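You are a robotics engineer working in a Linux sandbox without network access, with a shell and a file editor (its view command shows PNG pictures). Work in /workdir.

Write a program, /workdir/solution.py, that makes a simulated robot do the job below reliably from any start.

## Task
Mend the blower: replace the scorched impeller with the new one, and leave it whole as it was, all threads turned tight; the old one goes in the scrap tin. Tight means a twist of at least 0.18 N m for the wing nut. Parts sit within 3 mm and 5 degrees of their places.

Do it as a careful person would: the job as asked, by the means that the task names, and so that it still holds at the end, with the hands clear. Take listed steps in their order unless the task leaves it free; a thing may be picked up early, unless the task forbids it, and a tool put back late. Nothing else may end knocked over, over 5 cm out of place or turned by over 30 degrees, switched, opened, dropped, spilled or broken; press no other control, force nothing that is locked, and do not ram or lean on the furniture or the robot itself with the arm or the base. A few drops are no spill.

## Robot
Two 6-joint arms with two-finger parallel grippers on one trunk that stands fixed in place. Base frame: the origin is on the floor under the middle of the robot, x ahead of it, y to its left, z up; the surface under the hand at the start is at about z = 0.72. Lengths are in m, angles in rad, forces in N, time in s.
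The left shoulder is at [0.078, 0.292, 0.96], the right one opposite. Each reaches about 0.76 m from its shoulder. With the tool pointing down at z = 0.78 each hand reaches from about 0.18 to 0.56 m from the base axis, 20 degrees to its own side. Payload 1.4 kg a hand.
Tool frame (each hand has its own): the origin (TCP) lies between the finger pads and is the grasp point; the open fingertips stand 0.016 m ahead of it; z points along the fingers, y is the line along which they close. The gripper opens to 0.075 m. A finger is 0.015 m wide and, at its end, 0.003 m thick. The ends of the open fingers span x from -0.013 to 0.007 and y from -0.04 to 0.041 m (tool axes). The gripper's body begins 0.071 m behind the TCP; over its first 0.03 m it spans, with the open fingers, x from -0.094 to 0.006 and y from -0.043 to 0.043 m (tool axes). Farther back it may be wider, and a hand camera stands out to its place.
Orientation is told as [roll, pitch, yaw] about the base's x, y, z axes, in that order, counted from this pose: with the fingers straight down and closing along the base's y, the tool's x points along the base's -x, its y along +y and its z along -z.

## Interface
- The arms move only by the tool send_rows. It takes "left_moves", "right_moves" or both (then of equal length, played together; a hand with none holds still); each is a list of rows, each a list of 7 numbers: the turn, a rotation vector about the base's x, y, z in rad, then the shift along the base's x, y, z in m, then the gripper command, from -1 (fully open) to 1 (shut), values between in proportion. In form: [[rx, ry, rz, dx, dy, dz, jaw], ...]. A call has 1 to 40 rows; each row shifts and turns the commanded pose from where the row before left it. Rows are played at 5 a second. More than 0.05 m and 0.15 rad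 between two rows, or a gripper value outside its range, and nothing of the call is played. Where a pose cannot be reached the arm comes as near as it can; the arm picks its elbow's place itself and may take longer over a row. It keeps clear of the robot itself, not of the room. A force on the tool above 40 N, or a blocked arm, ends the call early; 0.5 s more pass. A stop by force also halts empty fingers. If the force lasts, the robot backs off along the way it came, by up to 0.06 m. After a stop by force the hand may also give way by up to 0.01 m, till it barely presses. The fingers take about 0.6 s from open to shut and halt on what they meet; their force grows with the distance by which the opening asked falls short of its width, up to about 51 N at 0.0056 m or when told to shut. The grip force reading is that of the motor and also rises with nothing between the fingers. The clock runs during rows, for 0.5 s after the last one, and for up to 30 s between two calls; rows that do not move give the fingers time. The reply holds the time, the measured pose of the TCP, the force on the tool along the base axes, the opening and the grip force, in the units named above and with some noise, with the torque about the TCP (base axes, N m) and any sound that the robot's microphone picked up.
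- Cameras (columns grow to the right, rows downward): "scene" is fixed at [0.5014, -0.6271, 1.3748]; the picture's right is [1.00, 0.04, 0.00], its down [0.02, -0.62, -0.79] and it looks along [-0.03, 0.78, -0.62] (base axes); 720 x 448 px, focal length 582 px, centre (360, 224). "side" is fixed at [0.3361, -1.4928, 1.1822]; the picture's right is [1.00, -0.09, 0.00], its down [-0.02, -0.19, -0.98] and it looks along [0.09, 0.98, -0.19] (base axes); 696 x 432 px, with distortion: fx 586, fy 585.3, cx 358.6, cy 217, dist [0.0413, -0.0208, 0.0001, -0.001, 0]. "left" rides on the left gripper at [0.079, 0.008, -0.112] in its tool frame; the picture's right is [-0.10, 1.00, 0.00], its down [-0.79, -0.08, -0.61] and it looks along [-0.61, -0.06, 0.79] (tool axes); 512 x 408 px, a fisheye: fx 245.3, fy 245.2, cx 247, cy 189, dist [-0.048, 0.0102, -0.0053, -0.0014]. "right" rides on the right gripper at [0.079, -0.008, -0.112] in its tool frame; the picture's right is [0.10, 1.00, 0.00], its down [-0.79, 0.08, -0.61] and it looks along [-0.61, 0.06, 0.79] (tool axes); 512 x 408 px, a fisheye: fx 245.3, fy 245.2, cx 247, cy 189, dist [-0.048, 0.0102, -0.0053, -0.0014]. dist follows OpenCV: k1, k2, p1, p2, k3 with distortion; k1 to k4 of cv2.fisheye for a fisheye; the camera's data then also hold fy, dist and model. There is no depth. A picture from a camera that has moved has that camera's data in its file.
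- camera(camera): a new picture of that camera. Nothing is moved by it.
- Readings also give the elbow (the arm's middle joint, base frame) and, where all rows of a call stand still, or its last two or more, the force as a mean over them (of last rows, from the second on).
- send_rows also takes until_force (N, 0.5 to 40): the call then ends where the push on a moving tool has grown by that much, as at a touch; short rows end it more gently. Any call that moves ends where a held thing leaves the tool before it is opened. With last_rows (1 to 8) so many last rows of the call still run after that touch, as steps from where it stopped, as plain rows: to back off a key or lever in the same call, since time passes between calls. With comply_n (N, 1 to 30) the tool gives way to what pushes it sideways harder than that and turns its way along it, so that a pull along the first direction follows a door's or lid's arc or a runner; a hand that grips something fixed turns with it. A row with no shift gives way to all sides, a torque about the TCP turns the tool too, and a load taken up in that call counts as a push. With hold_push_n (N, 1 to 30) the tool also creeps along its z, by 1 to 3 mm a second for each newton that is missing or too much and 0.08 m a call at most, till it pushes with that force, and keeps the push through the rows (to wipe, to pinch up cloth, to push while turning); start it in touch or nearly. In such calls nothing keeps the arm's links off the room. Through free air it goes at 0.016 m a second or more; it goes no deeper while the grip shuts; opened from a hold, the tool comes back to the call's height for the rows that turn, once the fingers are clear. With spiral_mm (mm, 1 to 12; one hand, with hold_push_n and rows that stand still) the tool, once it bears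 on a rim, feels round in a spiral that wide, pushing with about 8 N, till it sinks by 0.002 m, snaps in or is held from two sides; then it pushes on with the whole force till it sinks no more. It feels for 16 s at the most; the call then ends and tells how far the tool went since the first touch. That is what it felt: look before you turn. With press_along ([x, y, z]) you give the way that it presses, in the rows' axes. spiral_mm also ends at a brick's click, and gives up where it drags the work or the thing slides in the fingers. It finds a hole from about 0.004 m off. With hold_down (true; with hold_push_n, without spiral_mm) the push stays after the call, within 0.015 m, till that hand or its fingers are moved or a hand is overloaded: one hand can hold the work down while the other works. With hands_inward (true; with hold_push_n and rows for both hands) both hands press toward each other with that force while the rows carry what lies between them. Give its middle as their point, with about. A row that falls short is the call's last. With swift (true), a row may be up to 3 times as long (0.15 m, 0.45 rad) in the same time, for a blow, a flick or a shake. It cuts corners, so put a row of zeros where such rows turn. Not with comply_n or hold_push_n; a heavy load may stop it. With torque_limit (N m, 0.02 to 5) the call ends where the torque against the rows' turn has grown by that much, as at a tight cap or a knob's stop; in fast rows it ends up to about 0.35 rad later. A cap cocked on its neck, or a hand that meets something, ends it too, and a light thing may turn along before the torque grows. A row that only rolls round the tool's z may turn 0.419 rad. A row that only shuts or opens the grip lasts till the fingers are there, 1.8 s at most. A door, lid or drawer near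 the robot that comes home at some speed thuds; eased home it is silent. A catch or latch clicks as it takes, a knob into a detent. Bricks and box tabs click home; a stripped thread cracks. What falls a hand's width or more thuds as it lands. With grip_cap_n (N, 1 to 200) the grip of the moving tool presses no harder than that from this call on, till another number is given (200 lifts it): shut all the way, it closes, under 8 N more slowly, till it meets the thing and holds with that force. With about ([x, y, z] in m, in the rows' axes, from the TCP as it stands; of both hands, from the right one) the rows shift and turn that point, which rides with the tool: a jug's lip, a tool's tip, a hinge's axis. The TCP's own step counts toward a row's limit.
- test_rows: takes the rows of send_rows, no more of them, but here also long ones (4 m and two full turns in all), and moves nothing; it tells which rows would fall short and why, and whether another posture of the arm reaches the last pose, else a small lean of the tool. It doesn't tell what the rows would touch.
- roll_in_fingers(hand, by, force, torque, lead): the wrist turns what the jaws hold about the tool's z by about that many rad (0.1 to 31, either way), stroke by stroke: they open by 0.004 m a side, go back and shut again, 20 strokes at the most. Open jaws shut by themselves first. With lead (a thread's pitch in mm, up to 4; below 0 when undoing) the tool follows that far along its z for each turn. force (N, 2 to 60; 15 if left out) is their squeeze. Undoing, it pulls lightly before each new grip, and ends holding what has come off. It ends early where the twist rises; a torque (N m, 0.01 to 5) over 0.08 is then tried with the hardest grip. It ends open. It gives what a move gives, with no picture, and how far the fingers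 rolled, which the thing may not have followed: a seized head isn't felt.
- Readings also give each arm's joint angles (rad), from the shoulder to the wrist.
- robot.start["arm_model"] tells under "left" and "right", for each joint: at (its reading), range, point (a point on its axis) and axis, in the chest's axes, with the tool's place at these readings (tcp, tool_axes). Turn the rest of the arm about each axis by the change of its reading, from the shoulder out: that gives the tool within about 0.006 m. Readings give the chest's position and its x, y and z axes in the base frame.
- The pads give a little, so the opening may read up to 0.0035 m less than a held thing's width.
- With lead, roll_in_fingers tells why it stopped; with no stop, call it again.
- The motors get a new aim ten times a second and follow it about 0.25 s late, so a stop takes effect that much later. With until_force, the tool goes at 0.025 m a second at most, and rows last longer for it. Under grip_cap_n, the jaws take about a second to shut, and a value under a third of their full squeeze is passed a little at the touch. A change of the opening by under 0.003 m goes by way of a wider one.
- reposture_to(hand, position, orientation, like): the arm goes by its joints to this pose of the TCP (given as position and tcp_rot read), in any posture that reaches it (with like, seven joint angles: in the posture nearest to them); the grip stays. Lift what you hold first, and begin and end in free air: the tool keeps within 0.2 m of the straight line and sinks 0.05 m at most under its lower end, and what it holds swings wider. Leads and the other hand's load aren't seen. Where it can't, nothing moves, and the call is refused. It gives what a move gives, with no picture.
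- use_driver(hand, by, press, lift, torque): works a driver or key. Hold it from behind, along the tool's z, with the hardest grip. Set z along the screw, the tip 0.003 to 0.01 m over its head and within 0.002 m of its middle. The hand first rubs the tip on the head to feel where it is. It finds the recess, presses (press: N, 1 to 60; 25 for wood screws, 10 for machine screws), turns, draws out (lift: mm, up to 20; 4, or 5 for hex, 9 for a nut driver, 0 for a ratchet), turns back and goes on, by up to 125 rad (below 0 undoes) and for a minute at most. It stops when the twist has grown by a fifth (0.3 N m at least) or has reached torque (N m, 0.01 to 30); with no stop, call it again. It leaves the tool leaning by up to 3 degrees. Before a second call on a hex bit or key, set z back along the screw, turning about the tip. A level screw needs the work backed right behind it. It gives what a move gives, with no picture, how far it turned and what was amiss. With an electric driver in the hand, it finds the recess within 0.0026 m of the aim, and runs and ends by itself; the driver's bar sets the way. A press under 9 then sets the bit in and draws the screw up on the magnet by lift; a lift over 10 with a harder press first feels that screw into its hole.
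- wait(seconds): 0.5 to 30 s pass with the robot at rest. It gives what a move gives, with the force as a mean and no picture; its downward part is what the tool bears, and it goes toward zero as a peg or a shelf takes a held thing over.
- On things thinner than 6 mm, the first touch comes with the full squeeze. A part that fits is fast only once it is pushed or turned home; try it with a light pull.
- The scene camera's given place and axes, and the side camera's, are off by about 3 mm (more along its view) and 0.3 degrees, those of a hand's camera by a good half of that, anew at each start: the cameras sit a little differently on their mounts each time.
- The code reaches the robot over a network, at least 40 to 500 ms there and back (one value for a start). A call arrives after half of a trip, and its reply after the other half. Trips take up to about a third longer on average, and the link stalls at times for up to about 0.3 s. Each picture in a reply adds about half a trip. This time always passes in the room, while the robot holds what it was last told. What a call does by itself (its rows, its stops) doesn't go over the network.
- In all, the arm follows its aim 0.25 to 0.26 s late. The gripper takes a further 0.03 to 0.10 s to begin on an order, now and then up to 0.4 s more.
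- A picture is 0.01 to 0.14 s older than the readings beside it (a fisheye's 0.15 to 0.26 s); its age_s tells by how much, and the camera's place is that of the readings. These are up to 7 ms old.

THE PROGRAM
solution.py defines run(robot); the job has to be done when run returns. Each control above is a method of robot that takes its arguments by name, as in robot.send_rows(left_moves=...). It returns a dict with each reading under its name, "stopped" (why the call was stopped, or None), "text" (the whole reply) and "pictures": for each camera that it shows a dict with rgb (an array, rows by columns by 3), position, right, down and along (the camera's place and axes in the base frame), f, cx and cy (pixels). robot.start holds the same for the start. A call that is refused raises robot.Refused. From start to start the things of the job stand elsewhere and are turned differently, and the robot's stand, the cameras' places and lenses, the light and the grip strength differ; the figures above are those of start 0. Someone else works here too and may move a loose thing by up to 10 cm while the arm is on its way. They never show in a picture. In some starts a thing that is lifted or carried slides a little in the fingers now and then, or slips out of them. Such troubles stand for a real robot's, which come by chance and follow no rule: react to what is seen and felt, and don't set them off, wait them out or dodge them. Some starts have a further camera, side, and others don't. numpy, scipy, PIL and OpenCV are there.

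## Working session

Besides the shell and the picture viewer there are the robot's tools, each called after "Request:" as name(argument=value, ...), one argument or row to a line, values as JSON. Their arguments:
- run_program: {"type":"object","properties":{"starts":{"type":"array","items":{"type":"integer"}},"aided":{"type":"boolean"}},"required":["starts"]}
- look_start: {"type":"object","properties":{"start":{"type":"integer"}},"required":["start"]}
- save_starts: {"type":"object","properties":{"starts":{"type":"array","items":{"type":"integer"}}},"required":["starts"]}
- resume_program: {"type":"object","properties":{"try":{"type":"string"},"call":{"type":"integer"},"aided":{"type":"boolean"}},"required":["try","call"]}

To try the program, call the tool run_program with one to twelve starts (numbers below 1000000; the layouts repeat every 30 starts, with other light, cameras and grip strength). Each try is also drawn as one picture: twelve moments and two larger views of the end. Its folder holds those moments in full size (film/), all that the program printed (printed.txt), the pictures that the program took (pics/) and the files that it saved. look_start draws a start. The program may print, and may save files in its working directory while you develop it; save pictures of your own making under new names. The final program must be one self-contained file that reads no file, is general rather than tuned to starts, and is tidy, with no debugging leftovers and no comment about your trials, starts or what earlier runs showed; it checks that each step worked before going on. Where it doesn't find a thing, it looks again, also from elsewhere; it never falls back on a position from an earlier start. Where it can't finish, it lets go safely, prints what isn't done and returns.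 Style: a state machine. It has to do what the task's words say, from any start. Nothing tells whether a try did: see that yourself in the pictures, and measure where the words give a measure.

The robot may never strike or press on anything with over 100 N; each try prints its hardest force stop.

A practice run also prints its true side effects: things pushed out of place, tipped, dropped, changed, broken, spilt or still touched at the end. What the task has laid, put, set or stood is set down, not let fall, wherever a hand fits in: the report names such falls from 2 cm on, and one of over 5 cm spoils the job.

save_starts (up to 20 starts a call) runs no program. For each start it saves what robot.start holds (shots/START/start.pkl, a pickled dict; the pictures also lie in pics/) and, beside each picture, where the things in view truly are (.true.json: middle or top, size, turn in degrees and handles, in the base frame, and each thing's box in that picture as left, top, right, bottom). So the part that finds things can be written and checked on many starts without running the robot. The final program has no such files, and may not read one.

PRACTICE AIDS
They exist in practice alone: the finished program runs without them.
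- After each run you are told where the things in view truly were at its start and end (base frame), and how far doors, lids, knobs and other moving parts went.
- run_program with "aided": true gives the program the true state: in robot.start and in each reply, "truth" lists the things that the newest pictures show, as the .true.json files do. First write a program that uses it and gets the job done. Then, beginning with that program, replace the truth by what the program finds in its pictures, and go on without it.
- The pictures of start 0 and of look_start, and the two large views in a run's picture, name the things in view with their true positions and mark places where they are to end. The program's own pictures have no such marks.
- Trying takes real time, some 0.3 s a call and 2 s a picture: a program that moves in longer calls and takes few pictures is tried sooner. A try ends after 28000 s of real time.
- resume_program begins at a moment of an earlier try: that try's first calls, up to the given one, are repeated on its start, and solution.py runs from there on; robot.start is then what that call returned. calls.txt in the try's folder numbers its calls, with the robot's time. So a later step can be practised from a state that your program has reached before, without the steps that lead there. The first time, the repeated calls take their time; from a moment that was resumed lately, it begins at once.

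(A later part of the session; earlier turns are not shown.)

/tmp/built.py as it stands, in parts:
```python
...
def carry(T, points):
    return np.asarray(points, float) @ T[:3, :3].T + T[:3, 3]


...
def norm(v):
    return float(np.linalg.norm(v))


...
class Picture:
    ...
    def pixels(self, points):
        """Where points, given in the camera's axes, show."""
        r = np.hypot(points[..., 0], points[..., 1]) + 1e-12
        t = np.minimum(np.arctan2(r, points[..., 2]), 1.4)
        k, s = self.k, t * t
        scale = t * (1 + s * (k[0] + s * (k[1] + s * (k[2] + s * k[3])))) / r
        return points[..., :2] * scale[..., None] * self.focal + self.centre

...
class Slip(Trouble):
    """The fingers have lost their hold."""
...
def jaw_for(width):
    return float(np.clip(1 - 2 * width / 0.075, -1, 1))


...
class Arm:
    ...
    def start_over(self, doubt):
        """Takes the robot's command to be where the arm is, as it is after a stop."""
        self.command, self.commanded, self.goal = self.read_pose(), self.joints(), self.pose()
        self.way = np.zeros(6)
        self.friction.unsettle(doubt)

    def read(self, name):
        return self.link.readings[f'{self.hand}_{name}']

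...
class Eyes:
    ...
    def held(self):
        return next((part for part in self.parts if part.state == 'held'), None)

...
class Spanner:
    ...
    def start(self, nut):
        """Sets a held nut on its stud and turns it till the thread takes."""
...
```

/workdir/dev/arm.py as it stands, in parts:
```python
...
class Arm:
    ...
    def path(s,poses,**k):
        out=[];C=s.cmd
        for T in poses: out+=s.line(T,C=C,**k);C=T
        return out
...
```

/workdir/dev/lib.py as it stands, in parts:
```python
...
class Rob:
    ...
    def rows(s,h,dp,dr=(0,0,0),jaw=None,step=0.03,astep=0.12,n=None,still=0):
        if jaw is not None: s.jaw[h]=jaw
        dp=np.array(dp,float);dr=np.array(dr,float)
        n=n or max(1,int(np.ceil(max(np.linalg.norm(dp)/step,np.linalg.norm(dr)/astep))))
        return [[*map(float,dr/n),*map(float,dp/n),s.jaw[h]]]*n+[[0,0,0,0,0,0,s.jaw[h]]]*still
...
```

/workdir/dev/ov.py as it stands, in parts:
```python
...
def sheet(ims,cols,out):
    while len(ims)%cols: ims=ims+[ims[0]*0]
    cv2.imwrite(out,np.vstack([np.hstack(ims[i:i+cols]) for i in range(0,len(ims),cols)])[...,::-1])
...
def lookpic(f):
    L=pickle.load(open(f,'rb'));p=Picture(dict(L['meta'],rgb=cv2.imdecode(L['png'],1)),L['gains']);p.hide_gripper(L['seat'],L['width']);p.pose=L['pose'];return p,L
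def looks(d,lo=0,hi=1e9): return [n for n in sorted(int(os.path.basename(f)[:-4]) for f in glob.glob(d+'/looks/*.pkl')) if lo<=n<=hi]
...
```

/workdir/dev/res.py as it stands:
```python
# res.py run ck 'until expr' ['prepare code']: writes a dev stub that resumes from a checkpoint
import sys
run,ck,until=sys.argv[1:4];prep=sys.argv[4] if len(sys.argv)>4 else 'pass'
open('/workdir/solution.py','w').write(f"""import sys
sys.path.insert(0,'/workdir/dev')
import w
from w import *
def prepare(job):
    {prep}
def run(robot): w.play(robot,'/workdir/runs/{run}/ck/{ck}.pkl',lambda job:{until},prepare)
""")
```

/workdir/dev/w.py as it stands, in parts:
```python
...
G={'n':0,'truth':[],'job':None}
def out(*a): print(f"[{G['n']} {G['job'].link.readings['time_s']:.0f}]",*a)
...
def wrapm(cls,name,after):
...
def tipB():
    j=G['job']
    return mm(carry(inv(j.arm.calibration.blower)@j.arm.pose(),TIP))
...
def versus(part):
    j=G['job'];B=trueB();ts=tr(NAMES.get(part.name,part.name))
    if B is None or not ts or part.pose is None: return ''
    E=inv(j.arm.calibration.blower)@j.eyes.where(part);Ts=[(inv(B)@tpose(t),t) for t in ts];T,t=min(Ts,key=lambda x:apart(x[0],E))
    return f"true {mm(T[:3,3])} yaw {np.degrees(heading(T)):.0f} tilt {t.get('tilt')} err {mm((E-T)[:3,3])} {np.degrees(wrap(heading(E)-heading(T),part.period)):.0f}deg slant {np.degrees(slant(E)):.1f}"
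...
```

```bash
cd /workdir; cat src/c_arm.py; ls runs | tail -30; cat dev/ov.py dev/t17.py dev/pics.py
```

```text
# ---------------------------------------------------------------- an arm's kinematics and their errors

JOINTS = [0, 1, 3, 4, 5, 6]


class Chain:
    """The six moving joints of one arm, as its motors see them."""

    def __init__(self, start, hand):
        model = start['arm_model'][hand]
        chest = frame(np.array(start['chest axes']).T, start['chest position'])
        self.zero = np.array(model['at'])[JOINTS]
        self.limits = np.array(model['range'])[JOINTS].T
        self.points = carry(chest, model['point'])[JOINTS]
        axes = np.array(model['axis'])[JOINTS] @ chest[:3, :3].T
        self.axes = axes / np.linalg.norm(axes, axis=1, keepdims=True)
        self.tool = frame(orthonormal(chest[:3, :3] @ np.array(model['tool_axes']).T), carry(chest, model['tcp']))

    def links(self, q):
        """The tool's pose, and each joint's axis and a point on it."""
        R, p, axes, points = np.eye(3), np.zeros(3), [], []
        for axis, point, angle in zip(self.axes, self.points, q - self.zero):
            axes.append(R @ axis)
            points.append(R @ point + p)
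            R = R @ rot(axis * angle)
            p = points[-1] - R @ point
        return frame(R, p) @ self.tool, np.array(axes), np.array(points)

    def pose(self, q):
        return self.links(q)[0]

    def jacobian(self, q):
        T, axes, points = self.links(q)
        return T, np.vstack([axes.T, cross(axes, T[:3, 3] - points).T])

    def solve(self, goal, q):
        """Joint angles for a pose, from a seed; None if there are none nearby."""
        for _ in range(30):
            T, J = self.jacobian(q)
            miss = np.r_[rotvec(goal[:3, :3] @ T[:3, :3].T), goal[:3, 3] - T[:3, 3]]
            if abs(miss).max() < 1e-5:
                return q
            step = np.linalg.solve(J.T @ J + 1e-6 * np.eye(6), J.T @ miss)
            q = q + step * min(1, 0.4 / abs(step).max())
        return None

    def loads(self, q):
        """Rough gravity torques at the joints."""
        T, axes, points = self.links(q)
        centres = np.array([points[1:3].mean(0), points[2:4].mean(0), points[3:5].mean(0), points[5],
                            carry(T, [-0.035, 0, -0.1])])
        weights = -9.8 * np.array([1.2, 1.0, 0.45, 0.4, 0.9]) * (np.arange(5) + 2 > np.arange(6)[:, None])
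        levers = np.einsum('jm,jmk->jk', weights, centres[None] - points[:, None])
        return (cross(levers, UP) * axes).sum(1)


class Calibration:
    """A Kalman filter for where an arm truly is, fed by its camera's views of the blower.

    Its state: joint offsets, sag under load, play (which fades as the arm moves on), the
    camera's seat on the hand, and the blower's pose.
    """

    OFFSET, SAG, PLAY, SEAT, BLOWER = (slice(6 * i, 6 * i + 6) for i in range(5))
    PLAY_SPREAD = np.array([2, 2, 2, 4, 5, 5]) / 1000

    def __init__(self, chain, mount):
        self.chain, self.mount = chain, mount
        self.origin, self.seen_from = np.eye(4), chain.zero
        self.forget()

    def forget(self):
        self.state = np.zeros(30)
        self.spread = np.diag(np.r_[[0.025] * 6, 0, 0.002, 0.003, 0.012, 0.02, 0.02, self.PLAY_SPREAD,
                                    [0.003] * 3, 0.0012, 0.0012, 0.002, np.zeros(6)] ** 2)

    def place_blower(self, pose, distance, angle):
        self.origin = pose
        self.state[self.BLOWER] = self.spread[self.BLOWER] = self.spread[:, self.BLOWER] = 0
        self.spread[self.BLOWER, self.BLOWER] = np.diag(np.r_[1e-4, 1e-4, angle, distance, distance, 1e-3] ** 2)

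    @property
    def blower(self):
        return self.origin @ exp6(self.state[self.BLOWER])

    @property
    def seat(self):
        return self.mount @ exp6(self.state[self.SEAT])

    def kept(self, q):
        return np.exp(-abs(q - self.seen_from).max() / 0.6)

    def bend(self, q):
        """True joint angles less those read."""
        x = self.state
        return x[self.OFFSET] + x[self.SAG] * self.chain.loads(q) + x[self.PLAY] * self.kept(q)

    def move_to(self, q):
        kept = 0.9 * self.kept(q)
        self.state[self.PLAY] *= kept
        self.spread[self.PLAY] *= kept
        self.spread[:, self.PLAY] *= kept
        self.spread[self.PLAY, self.PLAY] += np.diag((1 - kept ** 2) * self.PLAY_SPREAD ** 2)
        self.spread[self.BLOWER, self.BLOWER] += np.diag([0, 0, 5e-4, 5e-5, 5e-5, 0]) ** 2
        self.seen_from = q

    def tool(self, state):
        """The tool in the blower's axes."""
        q = self.seen_from
        true = q + state[self.OFFSET] + state[self.SAG] * self.chain.loads(q) + state[self.PLAY]
        return inv(self.origin @ exp6(state[self.BLOWER])) @ self.chain.pose(true)

    def view(self, state):
        """The blower in the camera's axes."""
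        return inv(self.tool(state) @ self.mount @ exp6(state[self.SEAT]))

    def observe(self, fitter, reach):
        """Fits the blower's edges and takes the result in; returns the share that fits, or 0 if too few do."""
        expected = self.view(self.state)
        J = np.array([log6(inv(expected) @ self.view(self.state + d)) for d in np.eye(30) * 1e-5]).T / 1e-5
        spread = J @ self.spread @ J.T + np.eye(6) * 1e-8
        T, information, good, seen = fitter.fit(expected, spread, reach)
        if good < max(30, 0.33 * seen):
            return 0
        weight = np.linalg.inv(spread)
        gain = self.spread @ J.T @ weight
        for _ in range(3):
            self.state = self.state + gain @ log6(inv(self.view(self.state)) @ T)
        self.spread = self.spread - gain @ (spread - np.linalg.inv(information + weight)) @ gain.T
        return good / seen

    def feel(self, point, height):
        """Takes in that a point of the tool touches the blower at this height."""
        now, *moved = [carry(self.tool(self.state + d), point)[2] for d in np.eye(31, 30, -1) * 1e-5]
        slope = (np.array(moved) - now) / 1e-5
        gain = self.spread @ slope / (slope @ self.spread @ slope + 0.0003 ** 2)
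        self.state = self.state + gain * (height - now)
        self.spread = self.spread - np.outer(gain, slope @ self.spread)


# ---------------------------------------------------------------- moving an arm

class Trouble(Exception):
    """A step did not work."""


class Slip(Trouble):
    """The fingers have lost their hold."""


class Link:
    """The robot, with its newest readings."""

    def __init__(self, robot):
        self.robot, self.readings = robot, robot.start
        self.gains = colour_gains(np.float32(robot.start['pictures']['left']['rgb']))
        self.heard = ''

    def call(self, name, **arguments):
        try:
            reply = getattr(self.robot, name)(**arguments)
        except self.robot.Refused as refusal:
            raise Trouble(f'the robot refused: {refusal}') from None
        if 'left_position' in reply:
            self.readings = reply
        self.heard += str(reply.get('heard', ''))
        return reply

    def picture(self, camera):
        return Picture(self.call('camera', camera=camera)['pictures'][camera], self.gains)


def jaw_for(width):
    return float(np.clip(1 - 2 * width / 0.075, -1, 1))


def easing(steps):
    """Shares of a way of so many full steps, slowing down toward its end."""
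    shares = np.cumsum([1.0] * max(1, int(np.ceil(steps - 0.6))) + [0.45, 0.15])
    return shares / shares[-1]


class Friction:
    """A Kalman filter for how far the joints trail their commands, fed by free moves.

    Its state: the error of the command that is kept track of (a turn and a shift), each
    joint's steady lag, and its drag, which counts along the way that it has last moved.
    """

    ERROR = np.array([3, 3, 3, 1, 1, 1]) / 1000
    NOISE = np.array([3, 4, 6, 5, 4, 4]) / 1000

    def __init__(self):
        self.state = np.r_[np.zeros(6), 0, -4, -3, 0, 0, 0, 3.5, 12.5, 7, 5.5, 5.5, 6] / 1000
        self.spread = np.diag(np.r_[np.zeros(6), [0.002] * 12] ** 2)

    def unsettle(self, amount):
        self.spread[:6, :6] += np.diag((amount * self.ERROR) ** 2)

    @staticmethod
    def shares(loads):
        """The shoulder's drag grows with its load."""
        return np.array([1, 0.4 + 0.06 * loads[1], 1, 1, 1, 1])

    def lag_and_drag(self, loads):
        return self.state[6:12], np.maximum(self.state[12:], 0.001) * self.shares(loads)

    def learn(self, trailing, jacobian, loads, way, moved):
        """Takes in how far the joints that have moved trail; returns the tracked command's error."""
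        self.spread += np.diag(np.r_[0.3 * self.ERROR, [0.0003] * 6, [0.00015] * 6] ** 2)
        H = np.hstack([np.linalg.inv(jacobian), np.eye(6), np.diag(way * self.shares(loads))])[moved]
        spread = H @ self.spread @ H.T + np.diag(self.NOISE[moved] ** 2)
        gain, most = self.spread @ H.T @ np.linalg.inv(spread), 2.5 * np.sqrt(np.diag(spread))
        state = self.state + gain @ np.clip(trailing[moved] - H @ self.state, -most, most)
        self.state, self.spread = np.r_[np.zeros(6), state[6:]], self.spread - gain @ H @ self.spread
        return state[:6]


class Arm:
    """Moves one arm through true poses, adding to each command what friction takes away."""

    def __init__(self, link, hand):
        self.link, self.hand = link, hand
        start = link.robot.start
        self.chain = Chain(start, hand)
        self.base = self.chain.points[0] * [1, 1, 0]
        self.calibration = Calibration(self.chain, inv(self.read_pose()) @ Picture(start['pictures'][hand]).pose)
        self.friction, self.jaw = Friction(), jaw_for(self.read('width'))
        self.start_over(2)

    def start_over(self, doubt):
        """Takes the robot's command to be where the arm is, as it is after a stop."""
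        self.command, self.commanded, self.goal = self.read_pose(), self.joints(), self.pose()
        self.way = np.zeros(6)
        self.friction.unsettle(doubt)

    def read(self, name):
        return self.link.readings[f'{self.hand}_{name}']

    def read_pose(self):
        roll, pitch, yaw = self.read('tcp_rot')
        return frame(rot(UP * yaw) @ rot([0, pitch, 0]) @ rot([roll, 0, 0]) @ TOOL_DOWN, self.read('position'))

    def joints(self):
        coarse = np.array(self.read('joint angles'))[JOINTS]
        fine = self.chain.solve(self.read_pose(), coarse)
        return coarse if fine is None else fine

    def pose(self):
        q = self.joints()
        return self.chain.pose(q + self.calibration.bend(q))

    def miss(self):
        return self.pose()[:3, 3] - self.goal[:3, 3]

    def bearing(self, point):
        return np.arctan2(point[1] - self.base[1], point[0] - self.base[0])

    def roll(self, pose):
        return wrap(tool_yaw(pose) - self.bearing(pose[:3, 3]))

    def posture(self, pose):
        """True joint angles for a pose, with the elbow up; None if there are none."""
        side = self.chain.axes[0, 2]
        seed = [side * self.bearing(pose[:3, 3]), 0.3, 1.3, 1.4, np.pi / 2, -side * self.roll(pose)]
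        return self.chain.solve(pose, np.array(seed))

    def readings_at(self, true):
        """The joint readings that go with true angles; None if the joints cannot go there."""
        if true is None:
            return None
        q = true - self.calibration.bend(true - self.calibration.bend(true))
        low, high = self.chain.limits
        return q if (q > low + 0.015).all() and (q < high - 0.015).all() and q[2] > 0.36 else None

    def reaches(self, pose, margin=0.006):
        farther = shift(*towards(self.bearing(pose[:3, 3])) * margin) @ pose
        return self.readings_at(self.posture(farther)) is not None and abs(self.roll(pose)) < 1.8

    def nearest(self, pose, margin=0.003):
        """The pose, moved straight toward or away from the shoulder till it is in reach."""
        way = towards(self.bearing(pose[:3, 3])) * (-1 if apart(pose, shift(*self.base)) > 0.28 else 1)
        poses = (shift(*way * length) @ pose for length in 0.25 * np.linspace(0, 1, 16) ** 2)
        return next((pose for pose in poses if self.reaches(pose, margin)), pose)

    def look(self):
        """A picture whose pose is the camera's true one, as far as that is known."""
        picture = self.link.picture(self.hand)
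        self.calibration.move_to(self.joints())
        picture.hide_gripper(self.calibration.seat, self.read('width'))
        picture.pose = self.camera()
        return picture

    def camera(self):
        return self.pose() @ self.calibration.seat

    def aim_at(self, pose):
        q = self.readings_at(self.posture(pose))
        if q is None:
            raise Trouble(f'a pose is out of the {self.hand} arm\'s reach')
        return q

    def follow(self, steps, learn=False, **options):
        """Plays poses; a number among them is a jaw opening, taken up while the tool stands still."""
        aims = [self.aim_at(step) if np.ndim(step) else None for step in steps]
        rows, resting, travel = [], self.joints(), np.zeros(6)
        for step, q in zip(steps, aims):
            if q is None:
                self.jaw = jaw_for(step)
                rows.append([0.0] * 6 + [self.jaw])
                continue
            lag, drag = self.friction.lag_and_drag(self.chain.loads(q))
            moves = abs(q - resting) > 0.0007
            self.way = np.where(moves, np.sign(q - resting), self.way)
            travel, resting = travel + abs(q - resting) * moves, np.where(moves, q, resting)
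            slack = np.clip(self.commanded - resting - lag, -drag, drag)
            self.commanded = resting + lag + np.where(travel > 0, self.way * drag, slack)
            rows += self.rows_to(self.chain.pose(self.commanded), options.get('swift'))
            self.goal = step
        stopped = self.send(rows, **options)
        if learn and travel.max() > 0.02:
            self.learn(travel > 0.02)
        return stopped

    def send(self, rows, **options):
        """Sends rows; returns whether the torque limit, if there is one, has ended them."""
        for i in range(0, len(rows), 40):
            reply = self.link.call('send_rows', **{f'{self.hand}_moves': rows[i:i + 40]}, **options)
            fault = reply['stopped'] or next((key for key in reply if 'out of reach' in key), None)
            if fault:
                self.start_over(8 if 'reach' in fault else 3)
                if 'torque_limit' in options and 'torque' in fault:
                    return True
                raise (Slip if 'left the tool' in fault else Trouble)(f'the {self.hand} arm was stopped: {fault}')
        return False

    def rows_to(self, command, swift=False):
        """Rows from the last command to this one, rounded as the robot rounds them."""
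        spin, way = rotvec(command[:3, :3] @ self.command[:3, :3].T), command[:3, 3] - self.command[:3, 3]
        parts = int(max(norm(way) / 0.049, norm(spin) / 0.148) / (3 if swift else 1)) + 1
        row = np.round(np.r_[spin, way] / parts, 4)
        self.command = frame(rot(row[:3] * parts) @ self.command[:3, :3], self.command[:3, 3] + row[3:] * parts)
        return [row.tolist() + [self.jaw]] * parts

    def learn(self, moved):
        q = self.joints()
        jacobian = self.chain.jacobian(q)[1]
        error = self.friction.learn(self.commanded - q, jacobian, self.chain.loads(q), self.way, moved)
        self.command = frame(rot(-error[:3]) @ self.command[:3, :3], self.command[:3, 3] - error[3:])
        self.commanded = self.commanded - np.linalg.solve(jacobian, error)

    def shut(self):
        """Closes the fingers; returns their opening."""
        with suppress(Slip):
            self.follow([0.0], grip_cap_n=45)
        return self.read('width')

    def glide(self, start, goal, step):
        """Poses on a straight line, turning the way that the joints allow."""
        begin, end = self.posture(start), self.posture(goal)
        if begin is None or end is None:
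            raise Trouble(f'a pose is out of the {self.hand} arm\'s reach')
        way = goal[:3, 3] - start[:3, 3]
        turn = max(abs(end - begin)[3:].max(), norm(rotvec(goal[:3, :3] @ start[:3, :3].T)))
        poses = [frame(self.chain.pose(begin + s * (end - begin))[:3, :3], start[:3, 3] + s * way)
                 for s in easing(max(norm(way) / step, turn / 0.13))]
        return [self.nearest(pose, 0) for pose in poses[:-1]] + [goal]

    def go(self, *goals, step=0.035, learn=True, **options):
        """Straight moves through the goals, which may include jaw openings."""
        steps, here = [], self.pose()
        for goal in goals:
            if np.ndim(goal):
                steps, here = steps + self.glide(here, goal, step), goal
            else:
                steps.append(goal)
        self.follow(steps + [here], learn, **options)

    def travel(self, goal, height):
        """Goes to a goal; unless that is close by, with the fingertips at this height or more on the way."""
        here, way = self.pose(), []
        if apart(here, goal) > 0.03 or abs(self.roll(here) - self.roll(goal)) > 0.5:
            rises = [(pose, height - carry(pose, TIP)[2]) for pose in (here, goal)]
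            way = [self.nearest(above(pose, rise)) for pose, rise in rises if rise > 0.003]
        self.go(*way, goal)

    def stretch(self, pose):
        """How far the arm is stretched out, from 0 to 1; the more, the softer it is and the coarser its steps."""
        return ramp(apart(pose, shift(*self.base)), 0.4, 0.51)

    def settle(self, goal):
        """Small corrections in free air, till the tool is as near to the goal as friction allows."""
        q, self.goal, within = self.aim_at(goal), goal, 0.0013 + 0.0008 * self.stretch(goal)
        levers = np.maximum(np.linalg.norm(self.chain.jacobian(q)[1][3:], axis=0), 0.1)
        (lag, drag), spent = self.friction.lag_and_drag(self.chain.loads(q)), 0.0
        for _ in range(7):
            miss = norm(self.miss())
            if miss < within or spent > 0.016:
                break
            short, spent = q - self.joints(), spent + min(miss, 0.005)
            moves, way = abs(short) * levers > 0.3 * within, np.sign(short)
            onward = self.commanded + short * min(1, 0.005 / miss) + way * 0.0005
            back = q + lag + way * drag * 0.7
            self.commanded = np.where(moves, np.where(way == self.way, onward, back), self.commanded)
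            self.way = np.where(moves, way, self.way)
            self.send(self.rows_to(self.chain.pose(self.commanded)) + [[0.0] * 6 + [self.jaw]])

    def descend(self, goal, depth=0.008):
        """Feels down to a goal and past it; returns how far above it the tool met something, or None."""
        height = level = self.pose()[2, 3] - goal[2, 3]
        track, lag, stall = [(level, height)], 0.0, 0.0055 + 0.003 * self.stretch(goal)
        while height > -depth:
            level -= 0.003 if lag > 0.002 else np.clip(level + 0.003, 0.004, 0.012)
            self.go(above(goal, level), step=0.006, learn=False)
            height = self.pose()[2, 3] - goal[2, 3]
            lag = height - level
            stalled = any(asked - level > stall and got - height < 0.002 for asked, got in track)
            if lag > 0.015 or (lag > 0.004 and stalled):
                return height
            track.append((level, height))
        return None
022_start41
023_start42
023_start43
023_start44
023_start45
023_start46
023_start47
023_start48
023_start49
023_start50
023_start51
023_start52
023_start53
024_start54
024_start55
024_start56
024_start57
024_start58
024_start59
024_start60
024_start61
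024_start62
024_start63
024_start64
024_start65
025_start54
025_start55
025_start57
025_start59
026_start54
from h import *
def overlay(p,T,shapes,z=3,box=None,cols=None):
    """p picture, T pose of shapes in camera axes"""
    f=EdgeFit(p,shapes);pts,at,nr,cs=f.edges(T)
    if box is None:
        c=(at.min(0)+at.max(0))/2;h=max(40,(at.max(0)-at.min(0)).max()/2+12);box=(c[0]-h,c[1]-h,2*h)
    x0,y0,s=box;k=z/s
    M=np.array([[k,0,(-x0+.5)*k-.5],[0,k,(-y0+.5)*k-.5]]);im=cv2.warpAffine(np.clip(p.rgb*(.6+.4*p.mask[...,None]),0,255).astype(np.uint8),M,(z,z),flags=cv2.INTER_CUBIC)
    for a in at: cv2.circle(im,tuple(int(v) for v in np.round(M@[*a,1])),1,(0,255,0),-1)
    return im
def sheet(ims,cols,out):
    while len(ims)%cols: ims=ims+[ims[0]*0]
    cv2.imwrite(out,np.vstack([np.hstack(ims[i:i+cols]) for i in range(0,len(ims),cols)])[...,::-1])
def plane(p,T,z,reach,size):
    g=level_grid([0,0,z],reach,2*reach/(size-1));rgb,seen=p.from_above(carry(T,g.reshape(-1,3)).reshape(g.shape));return np.clip(rgb,0,255).astype(np.uint8)[::-1,::-1].copy()
def lookpic(f):
    L=pickle.load(open(f,'rb'));p=Picture(dict(L['meta'],rgb=cv2.imdecode(L['png'],1)),L['gains']);p.hide_gripper(L['seat'],L['width']);p.pose=L['pose'];return p,L
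def looks(d,lo=0,hi=1e9): return [n for n in sorted(int(os.path.basename(f)[:-4]) for f in glob.glob(d+'/looks/*.pkl')) if lo<=n<=hi]
def blower_view(f,size=500,box=None):
    p,L=lookpic(f);parts={'fan cover':make_cover(),'finger guard':make_guard(),'wing nut':make_nut(1),'scorched impeller':make_impeller('o','brown','any',None),'new impeller':make_impeller('o','orange','orange',None)};sh=make_blower().shapes
    for n,st,T in L['parts']:
        if st=='fitted': sh=sh+[Placed(T,s,mute=n!='fan cover') for s in parts[n].shapes]
        if st=='held':
            for s in parts[n].shapes: p.hide(carry(T,s.corners))
    return overlay(p,inv(L['tool']@L['seat'])@L['B'],sh,size,box)
from ov import *
d='../runs/'+sys.argv[1];ims=[]
for n in sys.argv[2:]:
    p,L=lookpic(f'{d}/looks/{n}.pkl');im=np.clip(p.rgb*(.6+.4*p.mask[...,None]),0,255).astype(np.uint8).copy()
    for name,st,T in L['parts']:
        if st=='loose' and T is not None:
            a=p.pixels(carry(inv(p.pose),T[:3,3]));cv2.drawMarker(im,tuple(int(v) for v in a),(0,255,0),0,8)
    cv2.putText(im,n,(4,16),0,.6,(255,255,0),2);ims.append(im)
sheet(ims,min(3,len(ims)),'/tmp/o.png')
# pics.py run [n...]: sheet of the program's own pictures; without n lists them
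import sys,glob,os,cv2,numpy as np
d='../runs/'+sys.argv[1]+'/pics/';fs=sorted(glob.glob(d+'*_left.png'),key=lambda f:int(os.path.basename(f).split('_')[0]))
ns=[int(os.path.basename(f).split('_')[0]) for f in fs]
cams=[l.split() for l in open(d+'../calls.txt') if 'camera' in l]
if len(sys.argv)==2: print(len(ns),ns[:5],ns[-5:],len(cams),cams[-1])
else:
    ims=[]
    for a in sys.argv[2:]:
        for n in (range(*map(int,a.split(':'))) if ':' in a else [int(a)]):
            im=cv2.imread(fs[n]);im=cv2.resize(im[95:255,150:350],(512,408),interpolation=cv2.INTER_CUBIC) if os.environ.get('Z') else im;cv2.putText(im,f'{n} call {cams[n-1][0]}',(4,22),0,.8,(0,255,255),2);ims.append(im)
    c=min(len(ims),4 if len(ims)>9 else 3)
    while len(ims)%c: ims.append(ims[0]*0)
    s=np.vstack([np.hstack(ims[i:i+c]) for i in range(0,len(ims),c)])
    cv2.imwrite('/tmp/o.png',cv2.resize(s,None,fx=3/max(c,3),fy=3/max(c,3),interpolation=cv2.INTER_AREA))
```

```bash
cd /workdir/dev; python pics.py 024_start59; sed -n 462,500p ../runs/024_start59/calls.txt | cut -c1-160; grep -n camera ../runs/024_start59/calls.txt | awk -F'[: ]+' '{print NR, $2}' | awk '$2>455 && $2<520' | tr '\n' ';'; cat ../runs/024_start59/printed.txt | tail -22 | cut -c1-200; cat h.py
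```

```text
159 [0, 4, 6, 8, 11] [653, 655, 657, 659, 662] 158 ['610', '963.4', 's', 'camera']
462 715.3 s send_rows
463 716.3 s send_rows
464 716.4 s camera
465 717.9 s send_rows
466 720.3 s send_rows
467 720.4 s camera
468 724.7 s send_rows
469 726.4 s send_rows
470 727.8 s send_rows
471 731.4 s send_rows
472 731.5 s camera
473 734.4 s send_rows
474 734.5 s camera
475 738.8 s send_rows
476 738.9 s camera
477 741.6 s send_rows
478 741.7 s camera
479 744.3 s send_rows
480 744.4 s camera
481 748.5 s send_rows
482 748.5 s camera
483 751.4 s send_rows
484 754.2 s send_rows
485 754.3 s camera
486 756.0 s send_rows
487 757.8 s send_rows
488 761.4 s send_rows
489 761.5 s camera
490 764.4 s send_rows
491 764.5 s camera
492 768.8 s send_rows
493 768.9 s camera
494 771.6 s send_rows
495 771.7 s camera
496 774.4 s send_rows
497 774.4 s camera
498 778.5 s send_rows
499 778.6 s camera
500 781.3 s send_rows
97 464;98 467;99 472;100 474;101 476;102 478;103 480;104 482;105 485;106 489;107 491;108 493;109 495;110 497;111 499;112 502;113 504;114 508;115 510;116 512;117 514;118 516;119 518;Done: the wing nut is on the table.
Done: the wing nut is on the table.
Done: the finger guard is on the table.
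Done: the fan cover is on the table.
Done: the scorched impeller is in the tin.
Done: the new impeller is on the blower.
Done: the fan cover is on the blower.
Trouble: the left arm was stopped: stopped in row 16 (left hand): the held thing left the tool; the commanded pose is now the measured one.
Trouble: the finger guard is not where it was.
Trouble: the finger guard is not where it was.
Trouble: the finger guard is not where it was.
Trouble: the finger guard is not where it was.
Trouble: the finger guard is not where it was.
Trouble: the finger guard is not where it was.
Not done: the finger guard is not on the blower.
Not done: the wing nut is not on the blower.
Not done: the wing nut is not on the blower.
import sys,pickle,os,time,glob
src=''.join(open(f).read() for f in sorted(glob.glob('/workdir/src/[a-y]_*.py')))
_f=f'/tmp/built.py'
exec(compile(src,_f,'exec'))
try: open(_f,'w').write(src)
except Exception: pass
np.set_printoptions(suppress=True,linewidth=220,precision=4)
rad=np.radians
def mm(v): return (np.asarray(v)*1e3).round(1)
def tpose(t):
    if 'top' in t: return flat(*t['top'][:2],.72,rad(t['yaw']))
    return flat(*t['centre'][:2],t['foot_top_z'][0],rad(t['yaw']))
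```

```bash
cd /workdir/dev; python pics.py 024_start59 97:106
```

```text
(no output)
```

View /tmp/o.png

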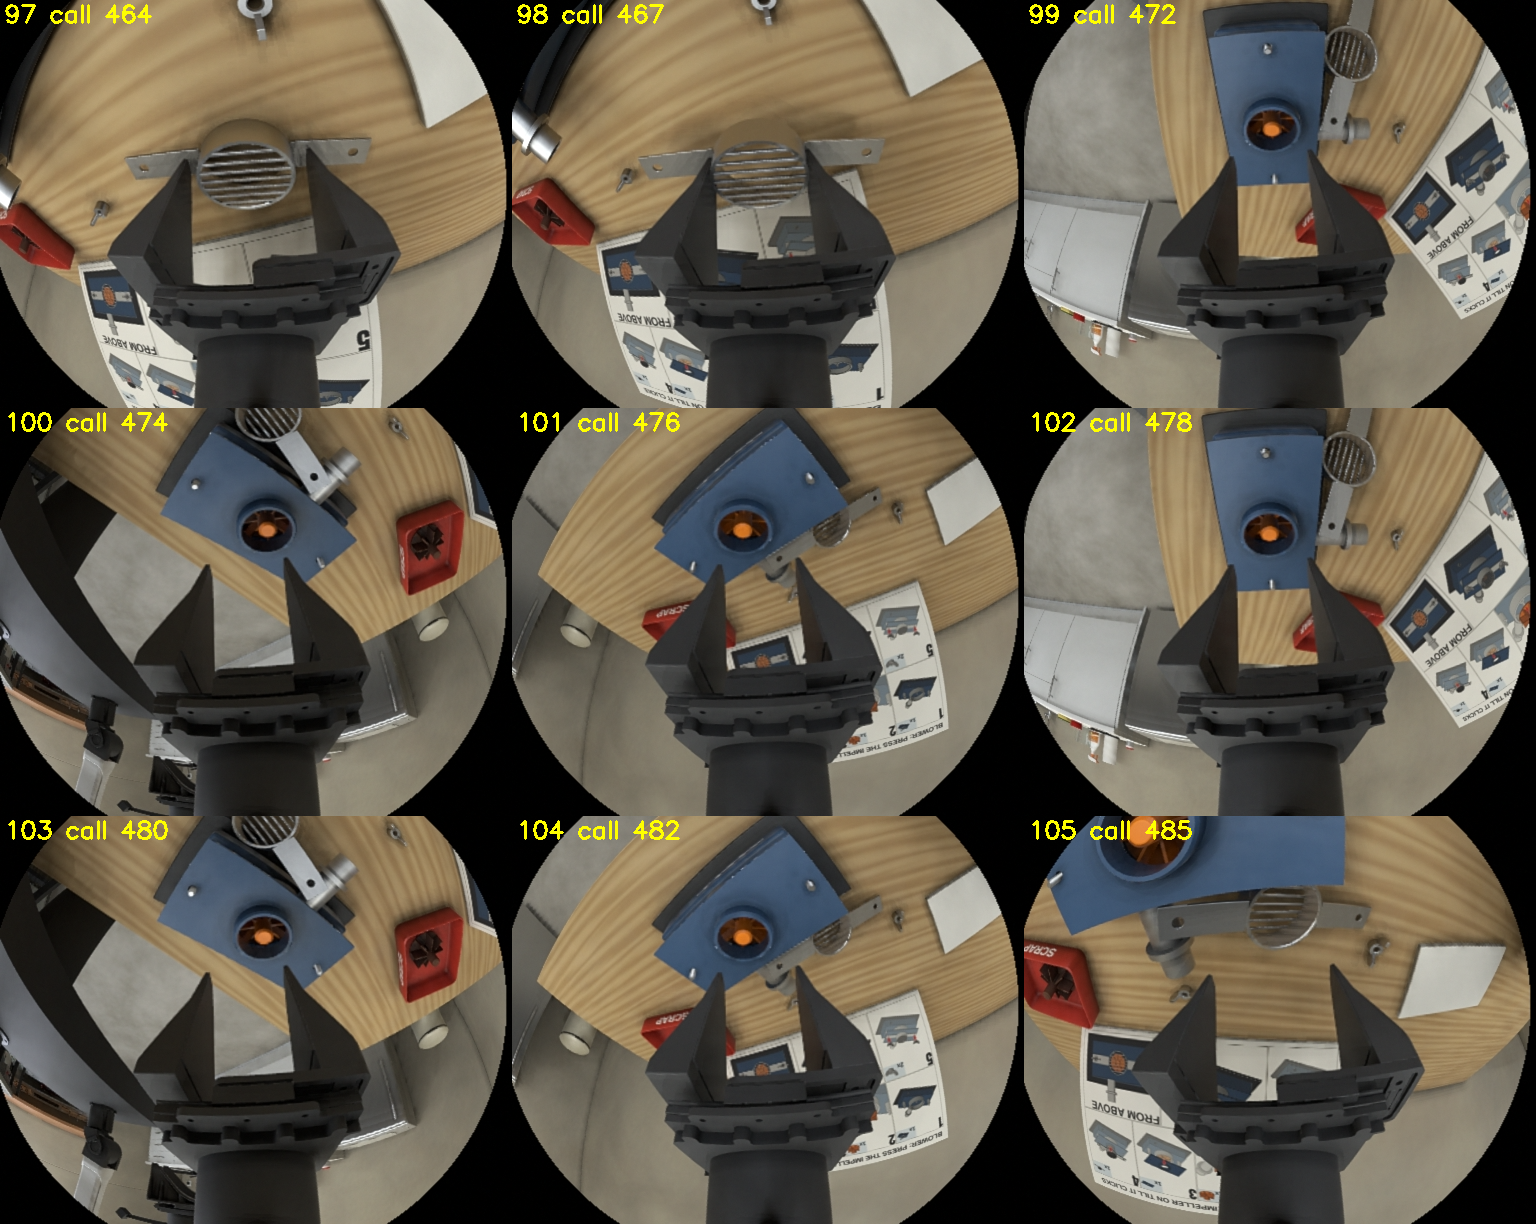

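```bash
cd /workdir/runs; for f in 0{1,2}*/out.txt 024*/printed.txt; do awk -v f=$f '/^\[.*\] (TAKE|DELIVER|CHECK)/{s=$0} /^Done/{s=$0} /^Trouble/{print f": "substr(s,1,60)" || "substr($0,10,110)}' $f; done | grep -E "left the tool|slipped|come along|come to rest" | cut -c1-200 | tail -40; ls -d 0*_start* | wc -l
```

```text
019_start3/out.txt: [44 66] TAKE wing nut on the table 10 || the left arm was stopped: stopped in row 1 (left hand): the held thing left the tool; the commanded pose is no
021_start16/out.txt: [556 841] DELIVER fan cover on the table 7 || the left arm was stopped: stopped in row 9 (left hand): the held thing left the tool; the commanded pose is no
021_start16/out.txt: [611 924] DELIVER scorched impeller in the tin 6 || the scorched impeller did not come to rest in the tin.
021_start24/out.txt: [50 87] TAKE wing nut on the table 10 || the left arm was stopped: stopped in row 4 (left hand): the held thing left the tool; the commanded pose is no
021_start24/out.txt: [377 522] DELIVER wing nut on the table 10 || the wing nut did not come to rest on the table.
022_start34/out.txt: [365 666] TAKE finger guard on the table 8 || the left arm was stopped: stopped in row 9 (left hand): the held thing left the tool; the commanded pose is no
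022_start41/out.txt: [50 95] TAKE wing nut on the table 10 || the left arm was stopped: stopped in row 2 (left hand): the held thing left the tool; the commanded pose is no
024_start59/printed.txt: Done: the fan cover is on the blower. || the left arm was stopped: stopped in row 16 (left hand): the held thing left the tool; the commanded pose is n
024_start62/printed.txt: Done: the fan cover is on the table. || the scorched impeller did not come to rest in the tin.
024_start65/printed.txt: Done: the new impeller is on the blower. || the left arm was stopped: stopped in row 9 (left hand): the held thing left the tool; the commanded pose is no
99
```

```bash
cd /workdir/dev; python res.py 025_start59 457 "G['n']>457+22" "job.arm.start_over(3);job.arm.jaw=1;job.state=job.recover;job.failures=1"; cat ../solution.py; ls ../runs/025_start59 ../runs/025_start59/ck | head -50
```

```text
import sys
sys.path.insert(0,'/workdir/dev')
import w
from w import *
def prepare(job):
    job.arm.start_over(3);job.arm.jaw=1;job.state=job.recover;job.failures=1
def run(robot): w.play(robot,'/workdir/runs/025_start59/ck/457.pkl',lambda job:G['n']>457+22,prepare)
../runs/025_start59:
calls.txt
ck
film
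film.png
looks
out.txt
pics
printed.txt
sends.pkl
solution.py

../runs/025_start59/ck:
0.pkl
1.pkl
163.pkl
172.pkl
173.pkl
280.pkl
292.pkl
293.pkl
308.pkl
317.pkl
318.pkl
33.pkl
338.pkl
347.pkl
348.pkl
362.pkl
373.pkl
374.pkl
391.pkl
407.pkl
408.pkl
425.pkl
441.pkl
442.pkl
457.pkl
472.pkl
473.pkl
489.pkl
49.pkl
604.pkl
622.pkl
738.pkl
```

Request:
resume_program(
  try="024_start59",
  call=468,
  aided=true,
)

```text
start 59: the program ran to its end; ended at 764 s after 26 calls; force stops 0; side effects: none; picture: runs/027_start59/film.png
truly, at the start (base frame, m): blower body middle [0.411, 0.101, 0.762], turned -35.0 degrees; blue fan cover middle [0.4, 0.085, 0.799], turned -35.0 degrees; finger guard middle [0.4, 0.085, 0.804], turned -35.0 degrees; impeller middle [0.322, 0.418, 0.747], turned -19.0 degrees; wing nut middle [0.341, 0.126, 0.805], turned -35.0 degrees; wing nut middle [0.459, 0.044, 0.805], turned -35.0 degrees; scorched impeller middle [0.4, 0.085, 0.787], turned -35.0 degrees; scrap tin top [0.674, 0.034, 0.724], turned -60.0 degrees; spares board middle [0.279, 0.397, 0.724], turned -31.0 degrees; leaflet middle [0.681, 0.325, 0.853], turned -46.0 degrees; take-away box right lid wing middle [0.446, -0.018, 0.611], turned to 0.0 degrees (shut 90.0, open 0.0); take-away box right back ear middle [0.357, 0.056, 0.611], turned to 0.0 degrees (shut 90.0, open 0.0); take-away box right side middle [0.276, 0.137, 0.611], turned to 0.0 degrees (shut 90.0, open 0.0); take-away box right front ear middle [0.195, 0.218, 0.611], turned to -0.0 degrees (shut 90.0, open 0.0); scrap tin middle [0.674, 0.034, 0.737], turned -60.0 degrees
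truly, at the end (base frame, m): blower body middle [0.411, 0.101, 0.762], turned -35.0 degrees; blue fan cover middle [0.399, 0.085, 0.799], turned -35.0 degrees; finger guard middle [0.402, 0.181, 0.747], turned -53.0 degrees; impeller middle [0.4, 0.085, 0.787], turned -80.0 degrees; wing nut middle [0.548, 0.197, 0.729], turned -37.0 degrees; wing nut middle [0.36, 0.277, 0.729], turned 30.0 degrees; scorched impeller middle [0.666, 0.042, 0.743], turned -113.0 degrees; scrap tin top [0.676, 0.034, 0.724], turned -60.0 degrees; spares board middle [0.279, 0.397, 0.724], turned -31.0 degrees
truly, parts that move: take-away box right lid wing turns from 90 (shut) to 0 (open) degrees: 0 at the start, 0 to 0 on the way, 0 at the end; take-away box right back ear turns from 90 (shut) to 0 (open) degrees: 0 at the start, 0 to 0 on the way, 0 at the end; take-away box right side turns from 90 (shut) to 0 (open) degrees: 0 at the start, 0 to 0 on the way, 0 at the end; take-away box right front ear turns from 90 (shut) to 0 (open) degrees: -0 at the start, -0 to -0 on the way, -0 at the end
```

```bash
cd /workdir/dev; cat ../runs/027_start59/out.txt | cut -c1-220; ls ../runs/027_start59/looks; python - <<'E'
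from ov import *
d='../runs/027_start59'
p,L=lookpic(f'{d}/looks/{looks(d)[0]}.pkl')
print([t for t in L['truth'] if 'guard' in t['name']]); print(L['B'])
E
```

```text
[457 725] RECOVER finger guard on the blower 3
[459 727] LOOK_AGAIN finger guard on the blower 3
[473 754]    see 0.5399919880207047 284 526 chi 4 tip [145.4   4.8 272.8] corr [ 2.3 -0.5 -0.3]
[483 764] TAKE finger guard on the blower 3
[483 764] END cpu 14
461.pkl
463.pkl
465.pkl
467.pkl
469.pkl
471.pkl
473.pkl
475.pkl
477.pkl
479.pkl
481.pkl
483.pkl
[{'name': 'finger guard', 'centre': [0.402, 0.181, 0.747], 'size': [0.168, 0.058, 0.021], 'yaw': -53.0, 'tilt': 156, 'foot_top_z': [0.702, 0.792]}]
[[-0.7919 -0.6106  0.      0.3821]
 [ 0.6106 -0.7919 -0.      0.0756]
 [ 0.      0.      1.      0.7227]
 [ 0.      0.      0.      1.    ]]
```

```bash
cd /workdir/dev; python - <<'E'
from ov import *
d='../runs/027_start59';ims=[]
for n in looks(d)[:6]+[481,483]:
    p,L=lookpic(f'{d}/looks/{n}.pkl')
    a=p.pixels(carry(inv(p.pose),L['B'][:3,3]+[.402-.4,.181-.085,.025]))
    k=380/200;M=np.array([[k,0,-(a[0]-100)*k],[0,k,-(a[1]-100)*k]])
    im=cv2.warpAffine(np.clip(p.rgb*1.2,0,255).astype(np.uint8),M,(380,380),flags=cv2.INTER_CUBIC);cv2.putText(im,str(n),(4,16),0,.6,(255,255,0),2);ims.append(im)
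sheet(ims,4,'/tmp/o.png')
E
ls ../runs/027_start59/film; grep -h -o "tilt [0-9]*" ../runs/02*/out.txt | sort | uniq -c
```

```text
00_0s.png
01_38s.png
02_79s.png
03_109s.png
04_140s.png
05_176s.png
06_254s.png
07_317s.png
08_393s.png
09_489s.png
10_669s.png
11_764s.png
    633 tilt 
   2142 tilt 0
    588 tilt 1
      9 tilt 10
      7 tilt 11
      1 tilt 13
     11 tilt 14
     80 tilt 2
      1 tilt 23
      1 tilt 27
      1 tilt 29
      8 tilt 3
      1 tilt 31
      1 tilt 32
      2 tilt 33
      3 tilt 34
      4 tilt 35
      1 tilt 36
      2 tilt 37
      1 tilt 38
      4 tilt 39
     44 tilt 4
      2 tilt 40
      4 tilt 41
      3 tilt 42
      6 tilt 43
      3 tilt 44
      3 tilt 45
      3 tilt 46
      1 tilt 47
     31 tilt 5
      1 tilt 50
      1 tilt 6
      8 tilt 9
```

View /tmp/o.png

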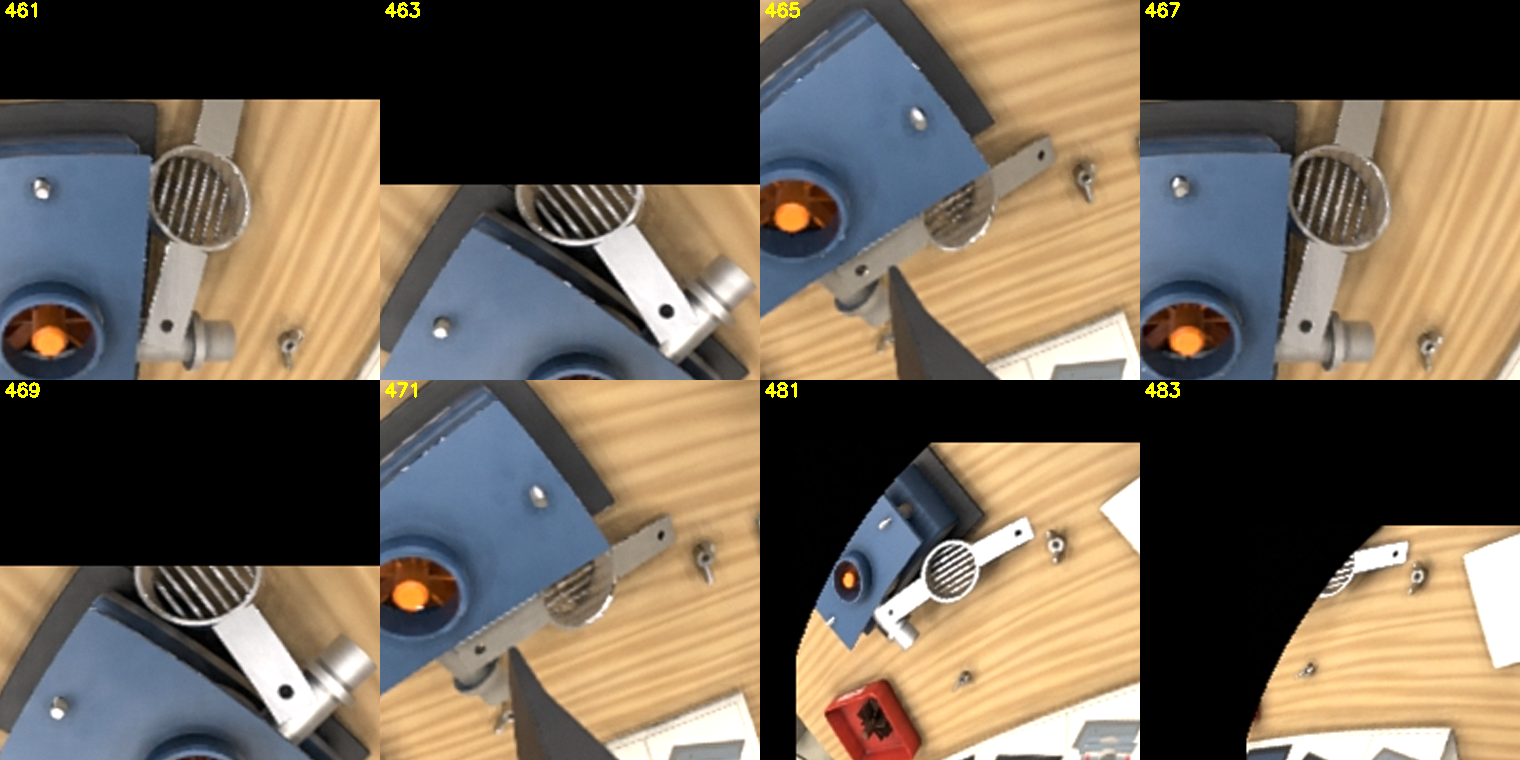

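```bash
cd /workdir/runs; grep -n -B7 -A3 "did not come to rest" 021_start16/out.txt 021_start24/out.txt | cut -c1-190 | sed 's/^021_start//' ; cat 024_start62/printed.txt | cut -c1-150 | sed -n 4,9p; grep -h -i -E "thud|slid|slip" 02[123]*/out.txt | cut -c1-150 | head -20
```

```text
16/out.txt-155-[609 921]    grip 0.0145 40.3 miss [0.9 0.4 0.8] tipB [-0.5 -0.7 74.7]
16/out.txt-156-[610 924]    > ['heard: pop'] M [-0.02, 0.0, 0.0] w 0.0145
16/out.txt-157-[611 924]    held scorched impeller grip pt [ 1.4  0.2 16.6] ytilt 1.6 true [ 0.  0. 89.] yaw -180 tilt 0 err [-1.  -0.3  0.9] 1deg slant 2.0
16/out.txt-158-[611 924] DELIVER scorched impeller in the tin 6
16/out.txt-159-[613 929]    held scorched impeller grip pt [ 1.5  0.2 16.9] ytilt 1.4 true [-217.9 -106.    49. ] yaw 101 tilt 39 err [-9.5 -6.4 15.8] 2deg slant 36.9
16/out.txt-160-[613 929]    find scrap tin loose 7.3 true [-234.8 -114.     0. ] yaw 176 tilt None err [ 0.9 -1.9 -6.5] 0deg slant 0.2
16/out.txt-161-[616 934]    met 24.6 miss [ 0.2 -2.8  5.2] F [2.0, -0.6, 0.2]
16/out.txt:162:Trouble: the scorched impeller did not come to rest in the tin.
16/out.txt-163-[616 934] RECOVER scorched impeller in the tin 6
16/out.txt-164-[620 947]    held scorched impeller grip pt [ 1.5  0.3 17. ] ytilt 1.6 true [ 613.3 -403.7   37. ] yaw -70 tilt 2 err [10.4  6.4  3. ] 1deg slant 0.5
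16/out.txt-165-[626 957]    met 3.5 miss [-0.6 -0.4  7.9] F [-1.5, -2.7, 5.1]
--
24/out.txt-72-[373 516]    grip 0.0311 41.4 miss [-0.1 -0.1  1.2] tipB [-72.2   0.1  84.5]
24/out.txt-73-[374 518]    turn 90 False z 82.0 Mz -0.04 miss [ 1.  -3.   5.3] w 0.0309 trim 0.0
24/out.txt-74-[375 520]    free True
24/out.txt-75-[377 522]    held wing nut grip pt [ 3.5 -0.  20.2] ytilt 0.2 true [-75.4 -10.6 135. ] yaw -135 tilt 2 err [-2.6  1.7 -4.9] -20deg slant 1.4
24/out.txt-76-[377 522] DELIVER wing nut on the table 10
24/out.txt-77-[379 528]    held wing nut grip pt [ 3.5 -0.  20.2] ytilt 0.2 true [381.3 127.7  52. ] yaw 146 tilt 2 err [ 1.8  8.8 -5.1] -21deg slant 0.7
24/out.txt-78-[386 539]    met 23.7 miss [ 3.4 -0.9  6.3] F [-1.3, -0.6, 1.9]
24/out.txt:79:Trouble: the wing nut did not come to rest on the table.
24/out.txt-80-[386 539] RECOVER wing nut on the table 10
24/out.txt-81-[389 542]    held wing nut grip pt [ 3.5 -0.  20.2] ytilt 0.2 true [383.4 126.9  50. ] yaw 147 tilt 3 err [ 1.4  8.3 -4.5] -22deg slant 1.2
24/out.txt-82-[404 565]    met -2.0 miss [3.4 1.2 6.1] F [-0.5, 0.5, 1.2]
Done: the fan cover is on the table.
Trouble: the scorched impeller did not come to rest in the tin.
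Done: the scorched impeller is in the tin.
Done: the new impeller is on the blower.
Done: the fan cover is on the blower.
Done: the finger guard is on the blower.
```

```bash
cd /workdir/dev; cat build.py; cat > drops.py <<'E'
# dev stress test: lets go of parts in mid-carry to see how they land and whether they are recovered
import w,random
from w import *
_s=Arm.send
def send(a,rows,**o):
    j=G['job'];part=j.eyes.held()
    if part and part not in j.eyes.nuts and len(rows)>=8 and j.state.__name__=='deliver' and any(x.name=='travel' for x in traceback.extract_stack()):
        key=(part.name,j.steps[0][1]);done=G.setdefault('dropped',set())
        way=norm(np.sum([r[3:5] for r in rows],0))
        if key not in done and way>0.06 and part.name in G['names']:
            done.add(key);cum=np.cumsum([norm(r[3:5]) for r in rows]);at=G['rng'].uniform(.03,.97)*cum[-1]
            k=max(0,int(np.searchsorted(cum,at))-1);jaw=jaw_for(a.read('width')+.012)
            rs=[list(r) for r in rows[:k+2]]
            for r in rs[k:]: r[6]=jaw
            _s(a,rs,**o);a.jaw=jaw;a.start_over(3);j.hand.width=1
            out('   DROP',key,'tipB',tipB())
            raise Slip('dropped')
    return _s(a,rows,**o)
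Arm.send=send
wrapm(Eyes,'seek',lambda e,r,t:out('   seek',t.name,versus(t)))
def play(robot,names,**k):
    G['names']=names;G['rng']=random.Random(int(robot.start['left_position'][0]*1e4)+int(time.time()))
    w.play(robot,**k)
E
cat > ../solution.py <<'E'
import sys
sys.path.insert(0,'/workdir/dev')
import drops
def run(robot): drops.play(robot,('finger guard','fan cover','scorched impeller','new impeller'),until=lambda job:len(job.steps)<=2)
E
python -c "import drops"
```

```text
# build.py final|dev
import sys,glob
if sys.argv[1]=='dev':
    open('/workdir/solution.py','w').write("import sys\nsys.path.insert(0,'/workdir/dev')\nimport w\ndef run(robot): w.play(robot)\n")
else:
    open('/workdir/solution.py','w').write(open('/workdir/src/0_head.txt').read()+''.join(open(f).read() for f in sorted(glob.glob('/workdir/src/[a-y]_*.py'))))
```

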